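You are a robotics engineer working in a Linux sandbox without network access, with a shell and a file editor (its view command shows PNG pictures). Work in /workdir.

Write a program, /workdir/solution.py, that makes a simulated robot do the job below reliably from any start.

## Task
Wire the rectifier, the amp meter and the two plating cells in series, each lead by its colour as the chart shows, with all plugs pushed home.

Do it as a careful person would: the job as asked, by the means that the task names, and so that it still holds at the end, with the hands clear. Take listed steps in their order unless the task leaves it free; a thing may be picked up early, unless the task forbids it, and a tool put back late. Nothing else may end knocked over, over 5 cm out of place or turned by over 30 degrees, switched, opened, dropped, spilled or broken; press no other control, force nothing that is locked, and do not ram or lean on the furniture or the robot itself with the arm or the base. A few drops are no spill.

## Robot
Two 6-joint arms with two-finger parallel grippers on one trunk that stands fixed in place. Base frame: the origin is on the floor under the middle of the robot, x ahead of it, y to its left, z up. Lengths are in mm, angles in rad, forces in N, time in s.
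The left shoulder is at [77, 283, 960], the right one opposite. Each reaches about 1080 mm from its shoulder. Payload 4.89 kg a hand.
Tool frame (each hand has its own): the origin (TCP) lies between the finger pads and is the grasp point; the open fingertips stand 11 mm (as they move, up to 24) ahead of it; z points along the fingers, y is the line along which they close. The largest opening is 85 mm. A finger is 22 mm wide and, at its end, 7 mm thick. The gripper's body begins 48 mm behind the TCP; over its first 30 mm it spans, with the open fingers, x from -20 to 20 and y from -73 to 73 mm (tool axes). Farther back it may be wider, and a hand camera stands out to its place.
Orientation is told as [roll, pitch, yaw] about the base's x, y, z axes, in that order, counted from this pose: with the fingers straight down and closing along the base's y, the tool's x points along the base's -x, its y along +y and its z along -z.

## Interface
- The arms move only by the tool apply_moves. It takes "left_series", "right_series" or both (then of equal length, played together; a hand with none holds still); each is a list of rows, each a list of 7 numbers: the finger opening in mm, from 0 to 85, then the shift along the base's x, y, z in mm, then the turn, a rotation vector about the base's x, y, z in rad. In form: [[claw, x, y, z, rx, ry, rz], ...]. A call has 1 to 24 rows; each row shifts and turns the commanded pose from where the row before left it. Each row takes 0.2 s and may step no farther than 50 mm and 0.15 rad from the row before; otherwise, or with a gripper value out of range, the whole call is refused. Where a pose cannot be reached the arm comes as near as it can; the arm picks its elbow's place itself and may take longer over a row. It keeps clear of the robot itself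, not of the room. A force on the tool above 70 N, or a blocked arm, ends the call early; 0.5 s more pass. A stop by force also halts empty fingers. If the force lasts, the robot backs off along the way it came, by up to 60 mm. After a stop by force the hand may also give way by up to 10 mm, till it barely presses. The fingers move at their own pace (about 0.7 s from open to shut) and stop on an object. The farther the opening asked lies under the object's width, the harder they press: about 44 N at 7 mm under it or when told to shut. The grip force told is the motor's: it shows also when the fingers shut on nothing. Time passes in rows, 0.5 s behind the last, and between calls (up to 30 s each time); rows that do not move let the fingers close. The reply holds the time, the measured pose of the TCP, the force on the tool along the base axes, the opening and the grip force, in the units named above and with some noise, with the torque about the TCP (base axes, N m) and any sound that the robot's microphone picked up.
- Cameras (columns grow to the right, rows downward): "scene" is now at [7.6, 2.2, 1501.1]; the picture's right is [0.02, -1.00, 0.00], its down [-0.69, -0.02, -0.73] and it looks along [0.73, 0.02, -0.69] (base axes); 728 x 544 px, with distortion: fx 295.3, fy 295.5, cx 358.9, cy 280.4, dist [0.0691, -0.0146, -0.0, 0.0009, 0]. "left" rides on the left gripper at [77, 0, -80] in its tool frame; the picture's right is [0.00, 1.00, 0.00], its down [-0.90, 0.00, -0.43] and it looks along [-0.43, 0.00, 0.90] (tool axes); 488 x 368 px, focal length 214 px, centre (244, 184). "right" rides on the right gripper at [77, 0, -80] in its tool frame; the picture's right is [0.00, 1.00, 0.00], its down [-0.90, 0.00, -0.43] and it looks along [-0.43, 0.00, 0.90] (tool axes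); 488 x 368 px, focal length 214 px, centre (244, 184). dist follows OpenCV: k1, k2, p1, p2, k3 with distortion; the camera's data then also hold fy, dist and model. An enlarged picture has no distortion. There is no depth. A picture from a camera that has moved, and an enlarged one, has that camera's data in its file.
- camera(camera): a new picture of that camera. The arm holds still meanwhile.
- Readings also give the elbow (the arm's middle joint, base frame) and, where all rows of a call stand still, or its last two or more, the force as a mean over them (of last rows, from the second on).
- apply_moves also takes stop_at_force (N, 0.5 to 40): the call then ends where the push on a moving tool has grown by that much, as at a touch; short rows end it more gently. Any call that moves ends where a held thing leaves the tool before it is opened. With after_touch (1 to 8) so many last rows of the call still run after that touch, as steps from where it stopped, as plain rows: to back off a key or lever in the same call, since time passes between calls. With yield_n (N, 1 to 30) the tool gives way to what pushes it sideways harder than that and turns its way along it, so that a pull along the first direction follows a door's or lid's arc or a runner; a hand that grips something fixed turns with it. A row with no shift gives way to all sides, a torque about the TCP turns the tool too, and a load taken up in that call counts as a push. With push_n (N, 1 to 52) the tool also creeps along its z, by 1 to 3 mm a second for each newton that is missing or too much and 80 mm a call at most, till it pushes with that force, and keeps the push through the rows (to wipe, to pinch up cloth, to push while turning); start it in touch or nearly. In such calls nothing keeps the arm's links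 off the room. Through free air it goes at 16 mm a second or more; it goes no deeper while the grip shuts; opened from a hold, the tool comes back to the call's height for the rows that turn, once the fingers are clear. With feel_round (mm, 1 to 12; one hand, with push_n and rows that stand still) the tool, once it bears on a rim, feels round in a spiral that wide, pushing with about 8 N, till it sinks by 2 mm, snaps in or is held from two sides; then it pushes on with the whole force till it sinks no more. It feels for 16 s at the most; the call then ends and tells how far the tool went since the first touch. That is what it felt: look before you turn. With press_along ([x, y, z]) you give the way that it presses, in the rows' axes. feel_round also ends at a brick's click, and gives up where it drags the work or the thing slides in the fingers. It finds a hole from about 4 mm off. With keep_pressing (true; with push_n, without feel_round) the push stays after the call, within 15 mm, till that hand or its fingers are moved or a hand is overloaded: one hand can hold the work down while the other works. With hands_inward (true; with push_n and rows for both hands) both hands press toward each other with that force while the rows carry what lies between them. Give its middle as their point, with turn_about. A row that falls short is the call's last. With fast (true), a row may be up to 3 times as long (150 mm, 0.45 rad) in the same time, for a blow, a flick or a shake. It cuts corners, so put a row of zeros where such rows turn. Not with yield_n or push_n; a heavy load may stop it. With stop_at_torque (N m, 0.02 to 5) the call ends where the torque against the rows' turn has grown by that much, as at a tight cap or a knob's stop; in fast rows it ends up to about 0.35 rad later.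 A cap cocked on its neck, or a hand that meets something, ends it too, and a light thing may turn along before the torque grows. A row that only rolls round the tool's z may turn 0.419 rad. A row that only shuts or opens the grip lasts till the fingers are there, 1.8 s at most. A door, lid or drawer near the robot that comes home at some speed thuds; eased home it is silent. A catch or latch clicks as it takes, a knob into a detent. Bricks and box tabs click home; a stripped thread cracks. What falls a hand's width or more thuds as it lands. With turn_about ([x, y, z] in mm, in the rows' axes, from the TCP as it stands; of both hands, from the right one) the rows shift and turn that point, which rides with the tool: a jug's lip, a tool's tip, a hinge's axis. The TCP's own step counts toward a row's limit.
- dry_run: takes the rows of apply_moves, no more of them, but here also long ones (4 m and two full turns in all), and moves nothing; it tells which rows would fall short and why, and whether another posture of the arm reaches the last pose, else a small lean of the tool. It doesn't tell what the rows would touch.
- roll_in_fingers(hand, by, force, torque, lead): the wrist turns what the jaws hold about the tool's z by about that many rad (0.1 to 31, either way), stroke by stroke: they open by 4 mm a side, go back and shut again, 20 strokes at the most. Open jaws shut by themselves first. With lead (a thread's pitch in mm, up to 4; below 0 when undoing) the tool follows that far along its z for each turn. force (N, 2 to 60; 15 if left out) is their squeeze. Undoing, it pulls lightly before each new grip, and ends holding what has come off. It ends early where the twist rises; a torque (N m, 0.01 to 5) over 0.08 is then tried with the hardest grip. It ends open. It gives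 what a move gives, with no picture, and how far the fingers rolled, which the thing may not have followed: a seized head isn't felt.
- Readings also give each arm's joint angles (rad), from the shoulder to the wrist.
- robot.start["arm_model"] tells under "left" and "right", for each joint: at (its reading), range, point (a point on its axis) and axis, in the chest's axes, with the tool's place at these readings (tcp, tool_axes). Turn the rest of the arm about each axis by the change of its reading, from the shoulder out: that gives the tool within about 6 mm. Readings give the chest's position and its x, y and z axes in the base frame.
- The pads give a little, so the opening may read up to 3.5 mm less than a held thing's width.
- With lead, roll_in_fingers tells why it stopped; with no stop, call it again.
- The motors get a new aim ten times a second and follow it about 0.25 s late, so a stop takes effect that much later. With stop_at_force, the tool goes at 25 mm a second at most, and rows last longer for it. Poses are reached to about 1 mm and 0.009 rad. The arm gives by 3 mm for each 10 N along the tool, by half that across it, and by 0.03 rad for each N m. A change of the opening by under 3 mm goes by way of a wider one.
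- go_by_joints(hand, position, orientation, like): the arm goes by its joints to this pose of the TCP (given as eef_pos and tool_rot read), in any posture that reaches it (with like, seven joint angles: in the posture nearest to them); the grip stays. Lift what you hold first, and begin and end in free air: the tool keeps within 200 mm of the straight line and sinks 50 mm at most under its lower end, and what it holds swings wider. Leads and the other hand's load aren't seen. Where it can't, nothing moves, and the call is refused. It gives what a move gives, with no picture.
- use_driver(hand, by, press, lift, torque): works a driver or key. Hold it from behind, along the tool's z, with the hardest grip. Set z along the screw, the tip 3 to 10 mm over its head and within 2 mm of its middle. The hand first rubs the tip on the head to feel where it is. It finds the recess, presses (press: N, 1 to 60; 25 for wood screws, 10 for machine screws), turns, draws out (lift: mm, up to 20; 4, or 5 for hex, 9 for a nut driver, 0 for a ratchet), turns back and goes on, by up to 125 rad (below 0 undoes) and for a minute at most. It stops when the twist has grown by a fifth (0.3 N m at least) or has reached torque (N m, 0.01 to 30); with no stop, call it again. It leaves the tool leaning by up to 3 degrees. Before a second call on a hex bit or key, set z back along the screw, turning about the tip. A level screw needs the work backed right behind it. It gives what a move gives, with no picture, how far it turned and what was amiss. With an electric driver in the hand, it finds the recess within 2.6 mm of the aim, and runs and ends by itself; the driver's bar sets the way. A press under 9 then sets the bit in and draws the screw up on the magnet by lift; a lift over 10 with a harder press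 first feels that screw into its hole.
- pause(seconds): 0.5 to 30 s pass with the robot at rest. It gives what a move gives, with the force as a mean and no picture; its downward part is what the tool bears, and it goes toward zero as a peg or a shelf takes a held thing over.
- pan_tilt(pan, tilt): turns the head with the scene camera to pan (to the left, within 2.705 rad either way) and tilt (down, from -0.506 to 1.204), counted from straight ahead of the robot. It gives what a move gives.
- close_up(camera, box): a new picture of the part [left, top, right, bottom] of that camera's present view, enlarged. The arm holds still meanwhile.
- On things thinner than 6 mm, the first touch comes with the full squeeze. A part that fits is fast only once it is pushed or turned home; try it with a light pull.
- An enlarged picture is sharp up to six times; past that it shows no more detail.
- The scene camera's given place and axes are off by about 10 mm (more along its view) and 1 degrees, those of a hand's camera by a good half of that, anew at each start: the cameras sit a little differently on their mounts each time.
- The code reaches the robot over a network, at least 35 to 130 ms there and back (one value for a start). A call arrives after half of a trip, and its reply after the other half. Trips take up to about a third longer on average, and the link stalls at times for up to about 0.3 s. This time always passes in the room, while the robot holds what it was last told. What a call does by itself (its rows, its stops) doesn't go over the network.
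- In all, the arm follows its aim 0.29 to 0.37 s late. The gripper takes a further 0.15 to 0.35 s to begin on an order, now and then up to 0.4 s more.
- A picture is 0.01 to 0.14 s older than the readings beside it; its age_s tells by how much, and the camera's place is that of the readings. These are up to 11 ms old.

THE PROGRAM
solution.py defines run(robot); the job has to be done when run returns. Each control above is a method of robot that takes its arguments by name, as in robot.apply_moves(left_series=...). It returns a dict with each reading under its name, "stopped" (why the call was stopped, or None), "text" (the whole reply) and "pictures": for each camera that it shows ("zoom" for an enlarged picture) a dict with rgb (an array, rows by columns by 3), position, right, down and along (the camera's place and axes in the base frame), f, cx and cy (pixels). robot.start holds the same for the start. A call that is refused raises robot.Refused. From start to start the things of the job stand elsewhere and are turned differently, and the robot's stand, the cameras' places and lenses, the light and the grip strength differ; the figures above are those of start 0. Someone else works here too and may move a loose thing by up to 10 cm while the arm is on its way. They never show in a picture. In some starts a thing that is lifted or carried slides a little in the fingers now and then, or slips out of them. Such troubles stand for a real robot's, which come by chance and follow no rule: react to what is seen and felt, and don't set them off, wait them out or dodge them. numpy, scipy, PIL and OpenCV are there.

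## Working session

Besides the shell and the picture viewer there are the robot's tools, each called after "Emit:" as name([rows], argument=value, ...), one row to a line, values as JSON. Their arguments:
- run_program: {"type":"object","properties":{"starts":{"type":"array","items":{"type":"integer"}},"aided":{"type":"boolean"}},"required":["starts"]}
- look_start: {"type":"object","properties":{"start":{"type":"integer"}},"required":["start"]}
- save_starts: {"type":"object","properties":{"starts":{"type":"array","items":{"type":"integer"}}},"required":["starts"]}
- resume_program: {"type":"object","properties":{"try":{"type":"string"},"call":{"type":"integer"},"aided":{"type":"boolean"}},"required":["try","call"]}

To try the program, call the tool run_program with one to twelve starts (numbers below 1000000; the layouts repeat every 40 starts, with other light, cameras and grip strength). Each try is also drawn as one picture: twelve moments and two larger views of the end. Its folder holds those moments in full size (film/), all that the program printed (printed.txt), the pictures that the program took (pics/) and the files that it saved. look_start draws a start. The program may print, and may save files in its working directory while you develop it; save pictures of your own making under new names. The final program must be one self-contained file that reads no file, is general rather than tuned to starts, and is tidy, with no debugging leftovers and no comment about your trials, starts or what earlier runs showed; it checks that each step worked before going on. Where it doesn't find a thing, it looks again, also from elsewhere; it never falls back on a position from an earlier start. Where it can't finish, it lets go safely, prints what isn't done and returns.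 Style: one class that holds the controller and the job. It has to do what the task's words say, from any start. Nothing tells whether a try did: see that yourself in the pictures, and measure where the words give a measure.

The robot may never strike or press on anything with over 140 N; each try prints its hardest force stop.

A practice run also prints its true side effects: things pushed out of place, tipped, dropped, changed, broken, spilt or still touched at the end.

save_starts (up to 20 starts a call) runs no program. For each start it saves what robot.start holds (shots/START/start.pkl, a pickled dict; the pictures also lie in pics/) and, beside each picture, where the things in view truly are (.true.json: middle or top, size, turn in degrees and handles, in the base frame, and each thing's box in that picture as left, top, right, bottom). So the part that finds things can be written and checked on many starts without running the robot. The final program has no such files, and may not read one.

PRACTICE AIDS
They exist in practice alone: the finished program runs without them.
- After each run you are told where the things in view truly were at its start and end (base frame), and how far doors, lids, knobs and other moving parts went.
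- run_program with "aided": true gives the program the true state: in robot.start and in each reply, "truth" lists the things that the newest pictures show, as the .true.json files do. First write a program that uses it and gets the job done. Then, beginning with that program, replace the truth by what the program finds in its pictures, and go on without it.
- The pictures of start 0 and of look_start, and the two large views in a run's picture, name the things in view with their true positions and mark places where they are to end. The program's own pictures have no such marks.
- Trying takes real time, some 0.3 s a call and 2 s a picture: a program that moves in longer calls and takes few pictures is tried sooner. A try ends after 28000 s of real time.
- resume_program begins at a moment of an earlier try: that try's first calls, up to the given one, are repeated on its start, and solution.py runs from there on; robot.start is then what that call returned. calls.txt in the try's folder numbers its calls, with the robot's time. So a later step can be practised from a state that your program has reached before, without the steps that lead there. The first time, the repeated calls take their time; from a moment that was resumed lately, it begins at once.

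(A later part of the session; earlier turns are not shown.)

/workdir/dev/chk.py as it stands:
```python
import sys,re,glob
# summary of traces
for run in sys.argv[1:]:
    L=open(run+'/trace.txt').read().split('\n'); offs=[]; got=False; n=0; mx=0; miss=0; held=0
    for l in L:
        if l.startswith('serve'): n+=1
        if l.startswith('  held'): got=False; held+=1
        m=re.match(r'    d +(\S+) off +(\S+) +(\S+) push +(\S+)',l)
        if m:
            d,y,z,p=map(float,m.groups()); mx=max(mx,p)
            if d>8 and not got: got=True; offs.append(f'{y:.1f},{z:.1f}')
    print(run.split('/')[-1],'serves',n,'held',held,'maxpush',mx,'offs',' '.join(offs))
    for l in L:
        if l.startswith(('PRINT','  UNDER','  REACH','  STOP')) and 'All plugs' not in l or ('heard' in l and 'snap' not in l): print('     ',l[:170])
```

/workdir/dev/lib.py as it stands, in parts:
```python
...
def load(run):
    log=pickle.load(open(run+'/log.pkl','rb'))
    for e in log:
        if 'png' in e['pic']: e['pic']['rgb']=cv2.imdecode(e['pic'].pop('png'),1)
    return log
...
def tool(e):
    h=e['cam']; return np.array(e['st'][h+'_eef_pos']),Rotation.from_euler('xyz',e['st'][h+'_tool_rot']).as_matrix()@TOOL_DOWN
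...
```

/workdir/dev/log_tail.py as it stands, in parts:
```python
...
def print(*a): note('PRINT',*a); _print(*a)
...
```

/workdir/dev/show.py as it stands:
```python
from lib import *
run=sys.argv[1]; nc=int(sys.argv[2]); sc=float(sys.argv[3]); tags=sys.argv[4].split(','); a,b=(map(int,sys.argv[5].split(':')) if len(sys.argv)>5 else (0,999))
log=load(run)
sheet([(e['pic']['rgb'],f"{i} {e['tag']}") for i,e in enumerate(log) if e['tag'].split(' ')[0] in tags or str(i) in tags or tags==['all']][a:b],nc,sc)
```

Emit:
run_program(starts=[40,42,44,45,49,59], aided=true)

```text
start 40: the program ran to its end; ended at 978 s after 581 calls; force stops 0; side effects: none; picture: runs/019_start40/film.png
truly, at the start (base frame, mm): red lead middle [675.0, 189.0, 743.0]; red plug middle [766.0, 234.0, 746.0], turned -92.0 degrees; red plug middle [763.0, 139.0, 746.0], turned -92.0 degrees; yellow lead middle [712.0, -37.0, 743.0]; yellow plug middle [774.0, 44.0, 746.0], turned -66.0 degrees; yellow plug middle [814.0, -43.0, 746.0], turned -66.0 degrees; blue lead middle [644.0, -181.0, 743.0]; blue plug middle [733.0, -134.0, 746.0], turned -90.0 degrees; blue plug middle [733.0, -229.0, 746.0], turned -90.0 degrees; black lead middle [641.0, 16.0, 742.0]; black plug middle [808.0, 306.0, 746.0], turned -94.0 degrees; black plug middle [768.0, -293.0, 746.0], turned -94.0 degrees; nickel cell middle [917.0, -222.0, 801.0], turned -84.0 degrees; rectifier middle [925.0, 268.0, 799.0], turned -82.0 degrees
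truly, at the end (base frame, mm): red lead middle [774.0, 169.0, 773.0]; red plug middle [868.0, 228.0, 785.0], turned -82.0 degrees; red plug middle [854.0, 122.0, 785.0], turned -82.0 degrees; yellow lead middle [778.0, 6.0, 773.0]; yellow plug middle [863.0, 59.0, 785.0], turned -83.0 degrees; yellow plug middle [871.0, -33.0, 785.0], turned -89.0 degrees; blue lead middle [776.0, -143.0, 773.0]; blue plug middle [872.0, -96.0, 785.0], turned -89.0 degrees; blue plug middle [856.0, -194.0, 785.0], turned -85.0 degrees; black lead middle [687.0, 15.0, 752.0]; black plug middle [859.0, 291.0, 785.0], turned -82.0 degrees; black plug middle [861.0, -257.0, 785.0], turned -86.0 degrees
yellow lead at the amp meter: the plug slipped out of the fingers
red lead at the rectifier: the plug slipped out of the fingers
blue lead at the nickel cell: the plug slipped out of the fingers
All plugs are home.

start 42: the program ran to its end; ended at 1058 s after 604 calls; force stops 0; side effects: none; picture: runs/019_start42/film.png
truly, at the start (base frame, mm): red lead middle [677.0, 172.0, 743.0]; red plug middle [778.0, 166.0, 746.0], turned -121.0 degrees; red plug middle [729.0, 85.0, 746.0], turned -121.0 degrees; yellow lead middle [731.0, -135.0, 743.0]; yellow plug middle [806.0, -66.0, 746.0], turned -76.0 degrees; yellow plug middle [829.0, -159.0, 746.0], turned -76.0 degrees; blue lead middle [661.0, -227.0, 743.0]; blue plug middle [759.0, -202.0, 746.0], turned -103.0 degrees; blue plug middle [737.0, -295.0, 746.0], turned -103.0 degrees; black lead middle [611.0, -51.0, 740.0]; black plug middle [793.0, 229.0, 746.0], turned -97.0 degrees; black plug middle [718.0, -367.0, 746.0], turned -97.0 degrees; nickel cell middle [917.0, -338.0, 801.0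], turned -95.0 degrees; copper cell middle [935.0, -163.0, 801.0], turned -90.0 degrees
truly, at the end (base frame, mm): red lead middle [768.0, 74.0, 774.0]; red plug middle [851.0, 123.0, 785.0], turned -85.0 degrees; red plug middle [861.0, 30.0, 785.0], turned -95.0 degrees; yellow lead middle [776.0, -84.0, 771.0]; yellow plug middle [854.0, -33.0, 785.0], turned -96.0 degrees; yellow plug middle [873.0, -131.0, 785.0], turned -90.0 degrees; blue lead middle [781.0, -241.0, 773.0]; blue plug middle [873.0, -195.0, 785.0], turned -90.0 degrees; blue plug middle [864.0, -300.0, 785.0], turned -96.0 degrees; black lead middle [676.0, -80.0, 752.0]; black plug middle [846.0, 187.0, 785.0], turned -85.0 degrees; black plug middle [857.0, -363.0, 785.0], turned -97.0 degrees
yellow lead at the copper cell: the plug slipped out of the fingers
black lead at the rectifier: the plug slipped out of the fingers
black lead at the nickel cell: the plug slipped out of the fingers
yellow lead at the amp meter: the plug slipped out of the fingers
All plugs are home.

start 44: the program ran to its end; ended at 1046 s after 567 calls; force stops 0; side effects: none; picture: runs/019_start44/film.png
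truly, at the start (base frame, mm): red lead middle [612.0, 161.0, 744.0]; red plug middle [687.0, 229.0, 746.0], turned -75.0 degrees; red plug middle [710.0, 137.0, 746.0], turned -77.0 degrees; yellow lead middle [629.0, 47.0, 743.0]; yellow plug middle [730.0, 54.0, 746.0], turned -114.0 degrees; yellow plug middle [691.0, -33.0, 746.0], turned -114.0 degrees; blue lead middle [665.0, -208.0, 743.0]; blue plug middle [718.0, -123.0, 746.0], turned -60.0 degrees; blue plug middle [766.0, -205.0, 746.0], turned -60.0 degrees; black lead middle [597.0, 34.0, 743.0]; black plug middle [753.0, 329.0, 746.0], turned -90.0 degrees; black plug middle [737.0, -270.0, 746.0], turned -92.0 degrees; rectifier middle [861.0, 211.0, 799.0], turned -90.0 degrees; copper cell middle [876.0, -112.0, 801.0], turned -91.0 degrees; nickel cell middle [875.0, -280.0, 801.0], turned -86.0 degrees; amp meter middle [872.0, 42.0, 794.0], turned -88.0 degrees
truly, at the end (base frame, mm): red lead middle [721.0, 120.0, 766.0]; red plug middle [799.0, 179.0, 785.0], turned -90.0 degrees; red plug middle [814.0, 72.0, 785.0], turned -88.0 degrees; yellow lead middle [730.0, -37.0, 773.0]; yellow plug middle [816.0, 8.0, 785.0], turned -88.0 degrees; yellow plug middle [822.0, -78.0, 785.0], turned -91.0 degrees; blue lead middle [730.0, -198.0, 773.0]; blue plug middle [820.0, -142.0, 785.0], turned -92.0 degrees; blue plug middle [815.0, -254.0, 785.0], turned -85.0 degrees; black lead middle [674.0, -43.0, 753.0]; black plug middle [799.0, 243.0, 785.0], turned -90.0 degrees; black plug middle [820.0, -317.0, 785.0], turned -85.0 degrees; nickel cell middle [879.0, -280.0, 801.0], turned -85.0 degrees
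yellow lead at the copper cell: a finger came down on something beside the plug
yellow lead at the copper cell: a finger came down on something beside the plug
yellow lead at the copper cell: a finger came down on something beside the plug
red lead at the amp meter: the plug slipped out of the fingers
black lead at the nickel cell: the plug slipped out of the fingers
yellow lead at the copper cell: a finger came down on something beside the plug
blue lead at the copper cell: the plug slipped out of the fingers
All plugs are home.

start 45: the program ran to its end; ended at 832 s after 476 calls; force stops 0; side effects: none; picture: runs/019_start45/film.png
truly, at the start (base frame, mm): red lead middle [682.0, 253.0, 743.0]; red plug middle [755.0, 324.0, 746.0], turned -74.0 degrees; red plug middle [781.0, 232.0, 746.0], turned -74.0 degrees; yellow lead middle [665.0, 73.0, 744.0]; yellow plug middle [733.0, 144.0, 746.0], turned -74.0 degrees; yellow plug middle [769.0, 53.0, 746.0], turned -75.0 degrees; blue lead middle [718.0, -30.0, 743.0]; blue plug middle [818.0, -16.0, 746.0], turned -110.0 degrees; blue plug middle [786.0, -106.0, 746.0], turned -110.0 degrees; black lead middle [643.0, 52.0, 743.0]; black plug middle [740.0, 373.0, 746.0], turned -77.0 degrees; black plug middle [830.0, -220.0, 746.0], turned -81.0 degrees; nickel cell middle [931.0, -172.0, 801.0], turned -90.0 degrees
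truly, at the end (base frame, mm): red lead middle [765.0, 232.0, 774.0]; red plug middle [859.0, 290.0, 785.0], turned -88.0 degrees; red plug middle [846.0, 175.0, 785.0], turned -87.0 degrees; yellow lead middle [775.0, 54.0, 765.0]; yellow plug middle [849.0, 111.0, 785.0], turned -87.0 degrees; yellow plug middle [871.0, 14.0, 785.0], turned -89.0 degrees; blue lead middle [784.0, -95.0, 773.0]; blue plug middle [872.0, -50.0, 785.0], turned -89.0 degrees; blue plug middle [873.0, -139.0, 785.0], turned -90.0 degrees; black lead middle [729.0, 74.0, 754.0]; black plug middle [856.0, 354.0, 785.0], turned -88.0 degrees; black plug middle [873.0, -203.0, 785.0], turned -91.0 degrees
red lead at the rectifier: the plug slipped out of the fingers
All plugs are home.

start 49: the program ran to its end; ended at 815 s after 486 calls; force stops 0; side effects: none; picture: runs/019_start49/film.png
truly, at the start (base frame, mm): red lead middle [691.0, 174.0, 743.0]; red plug middle [780.0, 223.0, 746.0], turned -89.0 degrees; red plug middle [781.0, 128.0, 746.0], turned -89.0 degrees; yellow lead middle [676.0, 2.0, 743.0]; yellow plug middle [778.0, 8.0, 746.0], turned -115.0 degrees; yellow plug middle [738.0, -79.0, 746.0], turned -115.0 degrees; blue lead middle [704.0, -169.0, 743.0]; blue plug middle [792.0, -120.0, 746.0], turned -88.0 degrees; blue plug middle [795.0, -215.0, 746.0], turned -88.0 degrees; black lead middle [632.0, 2.0, 742.0]; black plug middle [747.0, 316.0, 746.0], turned -84.0 degrees; black plug middle [808.0, -281.0, 746.0], turned -84.0 degrees
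truly, at the end (base frame, mm): red lead middle [772.0, 137.0, 772.0]; red plug middle [873.0, 183.0, 785.0], turned -90.0 degrees; red plug middle [843.0, 73.0, 785.0], turned -90.0 degrees; yellow lead middle [759.0, -38.0, 773.0]; yellow plug middle [844.0, 9.0, 785.0], turned -90.0 degrees; yellow plug middle [851.0, -80.0, 785.0], turned -91.0 degrees; blue lead middle [772.0, -191.0, 773.0]; blue plug middle [850.0, -144.0, 785.0], turned -92.0 degrees; blue plug middle [868.0, -245.0, 785.0], turned -103.0 degrees; black lead middle [692.0, -8.0, 752.0]; black plug middle [873.0, 247.0, 785.0], turned -91.0 degrees; black plug middle [854.0, -307.0, 785.0], turned -103.0 degrees
black lead at the rectifier: the plug slipped out of the fingers
All plugs are home.

start 59: the program ran to its end; ended at 1359 s after 781 calls; force stops 0; side effects: none; picture: runs/019_start59/film.png
truly, at the start (base frame, mm): red lead middle [608.0, 143.0, 745.0]; red plug middle [669.0, 225.0, 746.0], turned -65.0 degrees; red plug middle [708.0, 138.0, 746.0], turned -64.0 degrees; yellow lead middle [595.0, 46.0, 744.0]; yellow plug middle [689.0, 75.0, 747.0], turned -106.0 degrees; yellow plug middle [677.0, -18.0, 746.0], turned -98.0 degrees; blue lead middle [572.0, -172.0, 743.0]; blue plug middle [649.0, -106.0, 746.0], turned -77.0 degrees; blue plug middle [670.0, -199.0, 746.0], turned -77.0 degrees; black lead middle [481.0, 41.0, 672.0]; black plug middle [566.0, 351.0, 748.0], turned -64.0 degrees; black plug middle [634.0, -228.0, 748.0], turned -102.0 degrees; nickel cell middle [812.0, -225.0, 801.0], turned -93.0 degrees; copper cell middle [826.0, -68.0, 801.0], turned -87.0 degrees
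truly, at the end (base frame, mm): red lead middle [679.0, 172.0, 780.0]; red plug middle [773.0, 233.0, 785.0], turned -90.0 degrees; red plug middle [755.0, 134.0, 785.0], turned -96.0 degrees; yellow lead middle [674.0, 49.0, 773.0]; yellow plug middle [737.0, 135.0, 755.0], turned -79.0 degrees; yellow plug middle [765.0, -38.0, 785.0], turned -87.0 degrees; blue lead middle [675.0, -145.0, 773.0]; blue plug middle [768.0, -102.0, 785.0], turned -88.0 degrees; blue plug middle [758.0, -192.0, 785.0], turned -90.0 degrees; black lead middle [596.0, 43.0, 755.0]; black plug middle [773.0, 297.0, 785.0], turned -84.0 degrees; black plug middle [757.0, -256.0, 785.0], turned -92.0 degrees; rectifier middle [835.0, 265.0, 799.0], turned -90.0 degrees; nickel cell middle [820.0, -225.0, 801.0], turned -91.0 degrees
black lead at the nickel cell: the plug slipped out of the fingers
black lead at the nickel cell: the plug slipped out of the fingers
yellow lead at the amp meter: there is no room for the hand at the plug
yellow lead at the amp meter: there is no room for the hand at the plug
yellow lead at the amp meter: there is no room for the hand at the plug
yellow lead at the amp meter: there is no room for the hand at the plug
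yellow lead at the amp meter: there is no room for the hand at the plug
yellow lead at the amp meter: there is no room for the hand at the plug
yellow lead at the amp meter: there is no room for the hand at the plug
yellow lead at the amp meter: there is no room for the hand at the plug
yellow lead at the amp meter: there is no room for the hand at the plug
Stopped: a plug is nowhere to be seen
Not done: the yellow plug is not home in the amp meter.
```

```bash
cd /workdir; python dev/chk.py runs/019_* | cut -c1-150; grep -v '^    d ' runs/019_start59/trace.txt | cut -c1-220 | tail -60
```

```text
019_start40 serves 13 held 8 maxpush 17.7 offs 0.2,-1.0 0.2,-0.7 0.2,-0.6 0.0,0.4 -0.3,-0.6 -0.2,0.0 0.0,0.2 -0.2,-0.6
      PRINT FAULT drop at [796.  73. 872.] see_box pic 23
        call 102 heard: thud
      PRINT yellow lead at the amp meter: the plug slipped out of the fingers
      PRINT FAULT half in 9 pic 37
      PRINT FAULT drop at [761. 216. 808.] pick pic 44
      PRINT red lead at the rectifier: the plug slipped out of the fingers
      PRINT FAULT drop at [ 770. -231.  870.] see_box pic 56
        call 327 heard: thud
      PRINT blue lead at the nickel cell: the plug slipped out of the fingers
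      PRINT FAULT half in 12 pic 63
019_start42 serves 13 held 9 maxpush 18.4 offs -0.1,-0.2 -0.3,-0.4 0.8,0.8 0.5,0.1 0.2,-0.4 -1.2,-0.5 0.8,0.1 0.0,-0.1
      PRINT FAULT drop at [ 828. -132.  808.] insert pic 18
      PRINT yellow lead at the copper cell: the plug slipped out of the fingers
      PRINT FAULT drop at [782. 230. 809.] see_box pic 51
      PRINT black lead at the rectifier: the plug slipped out of the fingers
      PRINT FAULT drop at [ 798. -320.  849.] see_held pic 57
      PRINT black lead at the nickel cell: the plug slipped out of the fingers
      PRINT FAULT drop at [800. -64. 808.] pick pic 62
      PRINT yellow lead at the amp meter: the plug slipped out of the fingers
      PRINT FAULT half in 11 pic 76
        UNDER -2 aside [0. 0. 0.] call 482 pic 82
019_start44 serves 15 held 9 maxpush 16.8 offs -0.2,-0.1 0.1,0.3 -0.4,-0.1 0.0,0.4 -0.1,-0.1 0.3,0.9 0.1,0.4 0.3,-0.6
        STOP call 87 ['play', 'play', 'move', 'pick', 'serve'] stopped in row 1 (right hand): the force on the tool changed by as much as was asked; t
      PRINT yellow lead at the copper cell: a finger came down on something beside the plug
        STOP call 103 ['play', 'play', 'move', 'pick', 'serve'] stopped in row 2 (right hand): the force on the tool changed by as much as was asked; 
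      PRINT yellow lead at the copper cell: a finger came down on something beside the plug
        STOP call 120 ['play', 'play', 'move', 'pick', 'serve'] stopped in row 2 (right hand): the force on the tool changed by as much as was asked; 
      PRINT yellow lead at the copper cell: a finger came down on something beside the plug
      PRINT FAULT drop at [766.  63. 810.] insert pic 40
      PRINT red lead at the amp meter: the plug slipped out of the fingers
      PRINT FAULT drop at [ 727. -274.  790.] pick pic 45
      PRINT black lead at the nickel cell: the plug slipped out of the fingers
        STOP call 322 ['play', 'play', 'move', 'pick', 'serve'] stopped in row 2 (right hand): the force on the tool changed by as much as was asked; 
      PRINT yellow lead at the copper cell: a finger came down on something beside the plug
      PRINT FAULT drop at [ 755. -111.  852.] see_held pic 84
      PRINT blue lead at the copper cell: the plug slipped out of the fingers
        UNDER -6 aside [0. 0. 0.] call 504 pic 102
019_start45 serves 9 held 8 maxpush 21.0 offs -0.5,0.6 0.0,0.2 0.2,0.1 -0.7,-0.6 -0.2,0.2 -0.4,-0.2 0.5,0.4 -0.6,0.1
      PRINT FAULT drop at [746. 288. 798.] pick pic 51
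      PRINT red lead at the rectifier: the plug slipped out of the fingers
019_start49 serves 9 held 9 maxpush 15.3 offs 0.4,0.0 0.6,0.8 0.3,-0.9 0.4,0.0 0.2,-0.3 0.1,-0.8 0.4,-0.1 0.3,-0.6
      PRINT FAULT drop at [812. 230. 820.] insert pic 67
      PRINT black lead at the rectifier: the plug slipped out of the fingers
019_start59 serves 18 held 8 maxpush 17.0 offs 0.0,-0.7 0.3,-0.3 0.2,0.4 0.2,0.5 -0.2,0.0 -0.2,-0.3 -0.2,-0.1
      PRINT FAULT drop at [666. -82. 770.] pick pic 37
      PRINT FAULT drop at [ 620. -226.  783.] pick pic 52
      PRINT black lead at the nickel cell: the plug slipped out of the fingers
      PRINT FAULT drop at [ 701. -248.  806.] insert pic 67
      PRINT black lead at the nickel cell: the plug slipped out of the fingers
      PRINT search
      PRINT yellow lead at the amp meter: there is no room for the hand at the plug
      PRINT search
      PRINT yellow lead at the amp meter: there is no room for the hand at the plug
      PRINT search
      PRINT yellow lead at the amp meter: there is no room for the hand at the plug
      PRINT search
      PRINT search
      PRINT yellow lead at the amp meter: there is no room for the hand at the plug
      PRINT search
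      PRINT yellow lead at the amp meter: there is no room for the hand at the plug
      PRINT search
      PRINT yellow lead at the amp meter: there is no room for the hand at the plug
      PRINT search
      PRINT search
      PRINT yellow lead at the amp meter: there is no room for the hand at the plug
      PRINT search
      PRINT yellow lead at the amp meter: there is no room for the hand at the plug
      PRINT search
      PRINT yellow lead at the amp meter: there is no room for the hand at the plug
      PRINT search
      PRINT Stopped: a plug is nowhere to be seen
      PRINT Not done: the yellow plug is not home in the amp meter.
  seated red gap -0.9
survey pic 84 [] seated 7
PRINT search
  seated red gap -0.9
serve ('amp meter', -1) yellow call 447 pic 92 (array([733., 135., 760.]), array([ 18., -37.,  26.]), {'opening': 28.0, 'fit': False, 'way': 17, 'cost': np.float64(62.16605900574372)}, 36)
PRINT yellow lead at the amp meter: there is no room for the hand at the plug
  seated red gap -0.9
survey pic 95 [] seated 7
PRINT search
  seated red gap -0.7
serve ('amp meter', -1) yellow call 472 pic 103 (array([733., 134., 760.]), array([ 14., -39., -33.]), {'opening': 28.0, 'fit': False, 'way': 17, 'cost': np.float64(68.0823040192793)}, 54)
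PRINT yellow lead at the amp meter: there is no room for the hand at the plug
  seated red gap -0.7
survey pic 106 [] seated 7
PRINT search
  seated red gap -0.8
survey pic 126 [] seated 7
PRINT search
  seated red gap -1.0
serve ('amp meter', -1) yellow call 546 pic 132 (array([734., 138., 760.]), array([ -3., -38.,  28.]), {'opening': 28.0, 'fit': False, 'way': 11, 'cost': np.float64(73.56931447775673)}, 71)
PRINT yellow lead at the amp meter: there is no room for the hand at the plug
  seated red gap -0.8
survey pic 135 [] seated 7
PRINT search
  seated red gap -0.9
serve ('amp meter', -1) yellow call 571 pic 143 (array([733., 135., 759.]), array([ 19., -37.,  24.]), {'opening': 28.0, 'fit': False, 'way': 17, 'cost': np.float64(64.579924754637)}, 74)
PRINT yellow lead at the amp meter: there is no room for the hand at the plug
  seated red gap -0.6
survey pic 146 [] seated 7
PRINT search
  seated red gap -1.0
serve ('amp meter', -1) yellow call 596 pic 154 (array([733., 135., 760.]), array([ 17., -38.,  27.]), {'opening': 28.0, 'fit': False, 'way': 15, 'cost': np.float64(64.90347113834153)}, 86)
PRINT yellow lead at the amp meter: there is no room for the hand at the plug
  seated red gap -1.0
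survey pic 157 [] seated 7
PRINT search
  seated red gap -0.9
survey pic 177 [] seated 7
PRINT search
  seated red gap -0.6
serve ('amp meter', -1) yellow call 671 pic 183 (array([735., 138., 760.]), array([ -3., -38., -44.]), {'opening': 28.0, 'fit': False, 'way': 11, 'cost': np.float64(73.11071749712897)}, 107)
PRINT yellow lead at the amp meter: there is no room for the hand at the plug
  seated red gap -0.9
survey pic 186 [] seated 7
PRINT search
  seated red gap -1.0
serve ('amp meter', -1) yellow call 696 pic 194 (array([733., 135., 760.]), array([ 19., -38.,  26.]), {'opening': 28.0, 'fit': False, 'way': 17, 'cost': np.float64(63.79937098861406)}, 109)
PRINT yellow lead at the amp meter: there is no room for the hand at the plug
  seated red gap -1.0
survey pic 197 [] seated 7
PRINT search
  seated red gap -0.8
serve ('amp meter', -1) yellow call 722 pic 205 (array([733., 135., 760.]), array([ 17., -38.,  25.]), {'opening': 28.0, 'fit': False, 'way': 17, 'cost': np.float64(64.16041212695042)}, 122)
PRINT yellow lead at the amp meter: there is no room for the hand at the plug
  seated red gap -1.0
survey pic 208 [] seated 7
PRINT search
  seated red gap -0.9
PRINT Stopped: a plug is nowhere to be seen
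PRINT Not done: the yellow plug is not home in the amp meter.
```

```bash
cd /workdir; grep -v '^    d ' runs/019_start44/trace.txt | cut -c1-200 | head -70; grep -A16 'FAULT half' runs/019_start4[02]/trace.txt | cut -c1-200 | head -60
```

```text
survey pic 13 [('red', 0.92), ('red', 0.91), ('yel', 0.9), ('yel', 0.89), ('blu', 0.9), ('blu', 0.86), ('bla', 0.9), ('bla', 0.9)] seated 0
serve ('amp meter', -1) yellow call 32 pic 14 (array([727.,  55., 748.]), array([-24.,   0.,  14.]), {'opening': 28.0, 'fit': True, 'way': 0, 'cost': 0.0}, 2)
  reach way 0 open 28.0 score 0.9 overhang -999
  held yellow gap 12.0 at [-1.32 -1.65 23.54] ang [-0.   2.2  1.1] q 0.86
  call 64 heard: snap
  seated yellow gap -0.2
survey pic 20 [('red', 0.92), ('red', 0.91), ('yel', 0.88), ('blu', 0.86), ('blu', 0.86), ('bla', 0.91), ('bla', 0.9)] seated 1
serve ('copper cell', 1) yellow call 80 pic 21 (array([738., -99., 747.]), array([-28.,   0.,   9.]), {'opening': 28.0, 'fit': True, 'way': 0, 'cost': np.float64(10.01088169755155)}, -28)
  reach way 0 open 28.0 score 0.88 overhang -999
  STOP call 87 ['play', 'play', 'move', 'pick', 'serve'] stopped in row 1 (right hand): the force on the tool changed by as much as was asked; the 
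PRINT yellow lead at the copper cell: a finger came down on something beside the plug
survey pic 25 [('red', 0.92), ('red', 0.92), ('yel', 0.88), ('blu', 0.86), ('blu', 0.86), ('bla', 0.91), ('bla', 0.9)] seated 1
serve ('copper cell', 1) yellow call 96 pic 26 (array([738., -99., 747.]), array([-28.,   0.,  10.]), {'opening': 28.0, 'fit': True, 'way': 1, 'cost': np.float64(10.146756948589882)}, -16)
  reach way 2 open 28.0 score 0.88 overhang -999
  STOP call 103 ['play', 'play', 'move', 'pick', 'serve'] stopped in row 2 (right hand): the force on the tool changed by as much as was asked; the 
PRINT yellow lead at the copper cell: a finger came down on something beside the plug
survey pic 30 [('red', 0.92), ('red', 0.91), ('yel', 0.89), ('blu', 0.86), ('blu', 0.86), ('bla', 0.91), ('bla', 0.9)] seated 1
serve ('copper cell', 1) yellow call 113 pic 31 (array([738., -99., 747.]), array([-28.,   0.,  10.]), {'opening': 28.0, 'fit': True, 'way': 1, 'cost': np.float64(10.057556810737083)}, -4)
  reach way 1 open 28.0 score 0.88 overhang -999
  STOP call 120 ['play', 'play', 'move', 'pick', 'serve'] stopped in row 2 (right hand): the force on the tool changed by as much as was asked; the 
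PRINT yellow lead at the copper cell: a finger came down on something beside the plug
survey pic 35 [('red', 0.92), ('red', 0.91), ('yel', 0.89), ('blu', 0.86), ('blu', 0.86), ('bla', 0.91), ('bla', 0.9)] seated 1
serve ('amp meter', 1) red call 129 pic 36 (array([707., 135., 748.]), array([ 14.,   0., -11.]), {'opening': 28.0, 'fit': True, 'way': 0, 'cost': 0.0}, 3)
  reach way 0 open 28.0 score 0.93 overhang -107
  held red gap 12.0 at [-0.94 -1.53 23.18] ang [-0.3  2.4  1.9] q 0.85
PRINT FAULT drop at [766.  63. 810.] insert pic 40
PRINT red lead at the amp meter: the plug slipped out of the fingers
  seated yellow gap -0.7
survey pic 42 [('red', 0.93), ('red', 0.91), ('yel', 0.88), ('blu', 0.86), ('blu', 0.85), ('bla', 0.91), ('bla', 0.91)] seated 1
serve ('nickel cell', -1) black call 156 pic 43 (array([ 734., -272.,  747.]), array([9., 0., 1.]), {'opening': 28.0, 'fit': True, 'way': 0, 'cost': 0.0}, 5)
  reach way 0 open 28.0 score 0.91 overhang -198
PRINT FAULT drop at [ 727. -274.  790.] pick pic 45
PRINT black lead at the nickel cell: the plug slipped out of the fingers
survey pic 47 [('red', 0.93), ('red', 0.91), ('yel', 0.88), ('blu', 0.86), ('blu', 0.86), ('bla', 0.92), ('bla', 0.9)] seated 1
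serve ('rectifier', -1) red call 177 pic 48 (array([704., 210., 747.]), array([50.,  0., -6.]), {'opening': 28.0, 'fit': True, 'way': 0, 'cost': 0.0}, 8)
  reach way 0 open 28.0 score 0.94 overhang -177
  held red gap 11.9 at [-1.77 -1.36 23.25] ang [0.4 2.  2.6] q 0.88
  call 207 heard: snap
  seated red gap -0.0
survey pic 54 [('red', 0.92), ('yel', 0.88), ('blu', 0.86), ('blu', 0.85), ('bla', 0.91), ('bla', 0.9)] seated 2
serve ('amp meter', 1) red call 223 pic 55 (array([760.,  81., 747.]), array([-12.,   0.,   4.]), {'opening': 28.0, 'fit': True, 'way': 0, 'cost': 0.0}, -26)
  reach way 0 open 28.0 score 0.93 overhang -51
  held red gap 12.0 at [-0.92 -1.41 23.33] ang [-0.3  1.7  2.4] q 0.85
  call 254 heard: snap
  seated red gap 0.2
  seated yellow gap -0.1
survey pic 61 [('yel', 0.88), ('blu', 0.87), ('blu', 0.85), ('bla', 0.91), ('bla', 0.91)] seated 3
serve ('rectifier', 1) black call 271 pic 62 (array([765., 332., 747.]), array([34.,  0., -1.]), {'opening': 28.0, 'fit': True, 'way': 0, 'cost': 0.0}, 5)
  reach way 0 open 28.0 score 0.95 overhang -117
  held black gap 11.9 at [-0.91 -1.53 22.65] ang [ 0.1  0.7 -0.3] q 0.81
  call 300 heard: snap
  seated black gap -0.0
  seated red gap 0.1
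survey pic 68 [('yel', 0.88), ('blu', 0.88), ('blu', 0.86), ('bla', 0.91)] seated 4
serve ('copper cell', 1) yellow call 315 pic 69 (array([ 741., -102.,  748.]), array([-30.,   0.,  12.]), {'opening': 28.0, 'fit': True, 'way': 4, 'cost': np.float64(13.587291196409232)}, 12)
  reach way 4 open 28.0 score 0.88 overhang -136
  STOP call 322 ['play', 'play', 'move', 'pick', 'serve'] stopped in row 2 (right hand): the force on the tool changed by as much as was asked; the 
PRINT yellow lead at the copper cell: a finger came down on something beside the plug
survey pic 73 [('yel', 0.87), ('blu', 0.89), ('blu', 0.86), ('bla', 0.89)] seated 4
serve ('nickel cell', -1) black call 331 pic 74 (array([ 731., -271.,  748.]), array([21.,  0., 23.]), {'opening': 28.0, 'fit': True, 'way': 1, 'cost': 3.0}, 20)
  reach way 1 open 28.0 score 0.9 overhang -206
  held black gap 12.2 at [-6.5  -0.94 25.57] ang [ 0.2  1.9 -2. ] q 0.79
  call 363 heard: snap
  seated black gap -0.1
survey pic 80 [('yel', 0.89), ('blu', 0.88), ('blu', 0.85)] seated 5
serve ('copper cell', -1) blue call 378 pic 81 (array([ 716., -125.,  747.]), array([31.,  0., -3.]), {'opening': 28.0, 'fit': True, 'way': 0, 'cost': 0.0}, 16)
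  reach way 0 open 28.0 score 0.86 overhang -58
PRINT FAULT drop at [ 755. -111.  852.] see_held pic 84
PRINT blue lead at the copper cell: the plug slipped out of the fingers
survey pic 86 [('yel', 0.73), ('blu', 0.86), ('blu', 0.82)] seated 5
runs/019_start40/trace.txt:PRINT FAULT half in 9 pic 37
runs/019_start40/trace.txt-  seated red gap 7.7
runs/019_start40/trace.txt-  seated yellow gap -0.3
runs/019_start40/trace.txt-serve ('amp meter', 1) red call 203 pic 39 None
runs/019_start40/trace.txt-    d   8.0 off  0.5 -0.4 push   5.6 side [-0.2  1.5  0.3] bend [-16. 100. -43.] 
runs/019_start40/trace.txt-    d   9.0 off  0.2 -0.6 push   7.6 side [-0.2  1.1  1.1] bend [-4. 29. -2.] 
runs/019_start40/trace.txt-    d   9.9 off  0.8 -0.5 push   8.9 side [-0.   0.3  2.6] bend [-14.  93.  49.] 
runs/019_start40/trace.txt-    d  11.3 off  0.9 -0.5 push  11.5 side [-0.3  2.1  1.7] bend [-12.  76.   6.] 
runs/019_start40/trace.txt-    d  13.3 off  0.9 -0.3 push   7.9 side [-0.1  0.5  0. ] bend [-13.  90.  62.] 
runs/019_start40/trace.txt-  call 214 heard: snap
runs/019_start40/trace.txt-    d  15.3 off  0.9 -0.4 push   8.3 side [-0.   0.2  0.4] bend [-4. 25. -7.] SNAP
runs/019_start40/trace.txt-    d  16.1 off  1.4 -0.3 push   9.9 side [-0.1  0.7  0.6] bend [-17. 105.   6.] SNAP
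runs/019_start40/trace.txt-    d  17.7 off  1.9 -0.6 push  11.7 side [-0.5  3.7  1.4] bend [ 12. 111. -72.] SNAP
runs/019_start40/trace.txt-  seated red gap -0.1
runs/019_start40/trace.txt-  seated yellow gap -0.5
runs/019_start40/trace.txt-survey pic 41 [('red', 0.89), ('blu', 0.84), ('blu', 0.84), ('bla', 0.9), ('bla', 0.86)] seated 3
runs/019_start40/trace.txt-serve ('rectifier', -1) red call 235 pic 42 (array([768., 221., 747.]), array([35.,  0., -9.]), {'opening': 28.0, 'fit': True, 'way': 0, 'cost': 0.0}, -38)
--
runs/019_start40/trace.txt:PRINT FAULT half in 12 pic 63
runs/019_start40/trace.txt-  seated yellow gap -0.5
runs/019_start40/trace.txt-  seated blue gap 6.3
runs/019_start40/trace.txt-serve ('copper cell', -1) blue call 372 pic 65 None
runs/019_start40/trace.txt-    d   9.6 off -0.3 -0.6 push   6.2 side [-0.  -2.1  0.5] bend [ 0. 11. 27.] 
runs/019_start40/trace.txt-    d  11.2 off -0.3 -0.6 push   9.5 side [-0.  -2.4  1.5] bend [ 0. 24. 19.] 
runs/019_start40/trace.txt-    d  14.3 off -0.6 -0.8 push   8.1 side [-0.  -1.8 -0.6] bend [ -0. -27. -73.] 
runs/019_start40/trace.txt-  call 381 heard: snap
runs/019_start40/trace.txt-    d  15.4 off -0.5 -0.7 push   8.1 side [-0.1 -3.1  1.1] bend [  1.  33. -23.] SNAP
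runs/019_start40/trace.txt-    d  17.2 off -1.6 -0.9 push   9.1 side [-0.1 -3.9 -1.4] bend [ -2. -87. 102.] SNAP
runs/019_start40/trace.txt-    d  18.6 off -2.0 -0.9 push   9.9 side [-0.  -4.4  0.1] bend [21. -7. 72.] SNAP
runs/019_start40/trace.txt-  seated yellow gap -0.4
runs/019_start40/trace.txt-  seated blue gap 0.1
runs/019_start40/trace.txt-survey pic 67 [('blu', 0.83), ('bla', 0.9), ('bla', 0.86)] seated 5
runs/019_start40/trace.txt-serve ('nickel cell', 1) blue call 399 pic 68 (array([ 784., -213.,  747.]), array([-37.,   0.,   5.]), {'opening': 28.0, 'fit': True, 'way': 0, 'cost': 0.0}, -26)
runs/019_start40/trace.txt-  reach way 0 open 28.0 score 0.89 overhang -144
runs/019_start40/trace.txt-  held blue gap 12.1 at [-1.3   0.2  24.62] ang [-0.2  4.2 -1.7] q 0.88
--
runs/019_start42/trace.txt:PRINT FAULT half in 11 pic 76
runs/019_start42/trace.txt-  seated red gap -0.1
runs/019_start42/trace.txt-  seated yellow gap 8.0
runs/019_start42/trace.txt-serve ('amp meter', -1) yellow call 437 pic 78 None
runs/019_start42/trace.txt-    d   8.1 off -1.2 -0.5 push   4.4 side [0.2 1.2 0.4] bend [ -2. -16.   3.] 
runs/019_start42/trace.txt-    d   8.5 off -1.2 -0.5 push   7.3 side [0.2 1.3 0.6] bend [ 2. 16. 32.] 
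runs/019_start42/trace.txt-    d   9.7 off -1.1 -0.8 push   8.3 side [-0.2 -1.2 -0.6] bend [ 6. 47. 36.] 
runs/019_start42/trace.txt-    d  10.1 off -1.2 -0.7 push   9.4 side [-0.4 -2.9 -1.7] bend [ 6. 49. 18.] 
runs/019_start42/trace.txt-    d  11.4 off -1.7 -0.6 push  11.8 side [-0.  -0.2  1.2] bend [ 9. 69. -5.] 
runs/019_start42/trace.txt-    d  11.9 off -1.9 -0.6 push  10.5 side [-0.1 -0.5  1.5] bend [ 14. 105.  58.] 
runs/019_start42/trace.txt-    d  14.4 off -2.2 -0.6 push   9.0 side [-0.  -0.4  0.7] bend [ 7. 51. 43.] 
runs/019_start42/trace.txt-  call 451 heard: snap
runs/019_start42/trace.txt-    d  15.4 off -2.2 -0.7 push   8.8 side [-0.1 -0.8 -0.4] bend [ 5. 35. 50.] SNAP
runs/019_start42/trace.txt-    d  16.8 off -2.5 -0.7 push   9.6 side [-0.1 -0.4 -0.4] bend [ 9. 77. 16.] SNAP
runs/019_start42/trace.txt-    d  17.6 off -3.2 -0.6 push  11.3 side [-0.1 -1.3  0.4] bend [-37.  55.  55.] SNAP
runs/019_start42/trace.txt-  seated red gap -0.1
runs/019_start42/trace.txt-  seated yellow gap -0.1
```

```bash
cd /workdir/dev; python show.py ../runs/019_start44 3 0.9 13,20,21,22,26,27,31,32,70; python - <<'E'
from lib import *
log=load('../runs/019_start44')
for i in (22,27,32,70):
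    e=log[i]; print([(t['name'],t['centre'],t['yaw']) for t in e['st']['truth'] if 'plug' in t['name'] and abs(t['centre'][1]+110)<40],tool(e)[0],e['st']['right_finger_gap'])
E
sed -n 436,450p ../runs/019_start59/calls.txt
```

```text
[('yellow plug', [741.0, -100.0, 746.0], -118.0), ('blue plug', [718.0, -123.0, 746.0], -60.0)] [731.3 -94.8 792.5] 28.0
[('yellow plug', [741.0, -100.0, 746.0], -118.0), ('blue plug', [718.0, -123.0, 746.0], -60.0)] [733.9 -94.6 791.9] 27.6
[('yellow plug', [741.0, -100.0, 746.0], -118.0), ('blue plug', [718.0, -123.0, 746.0], -60.0)] [724.7 -92.4 792.5] 27.4
[('yellow plug', [745.0, -103.0, 746.0], -120.0), ('blue plug', [718.0, -123.0, 746.0], -60.0)] [ 733.7 -100.5  792.9] 27.9
436 773.2 s apply_moves
437 775.5 s apply_moves
438 775.6 s camera
439 777.9 s apply_moves
440 780.2 s apply_moves
441 780.3 s camera
442 783.3 s apply_moves
443 786.4 s apply_moves
444 786.5 s camera
445 789.6 s apply_moves
446 792.5 s apply_moves
447 792.6 s camera
448 796.7 s apply_moves
449 796.7 s camera
450 798.2 s apply_moves
```

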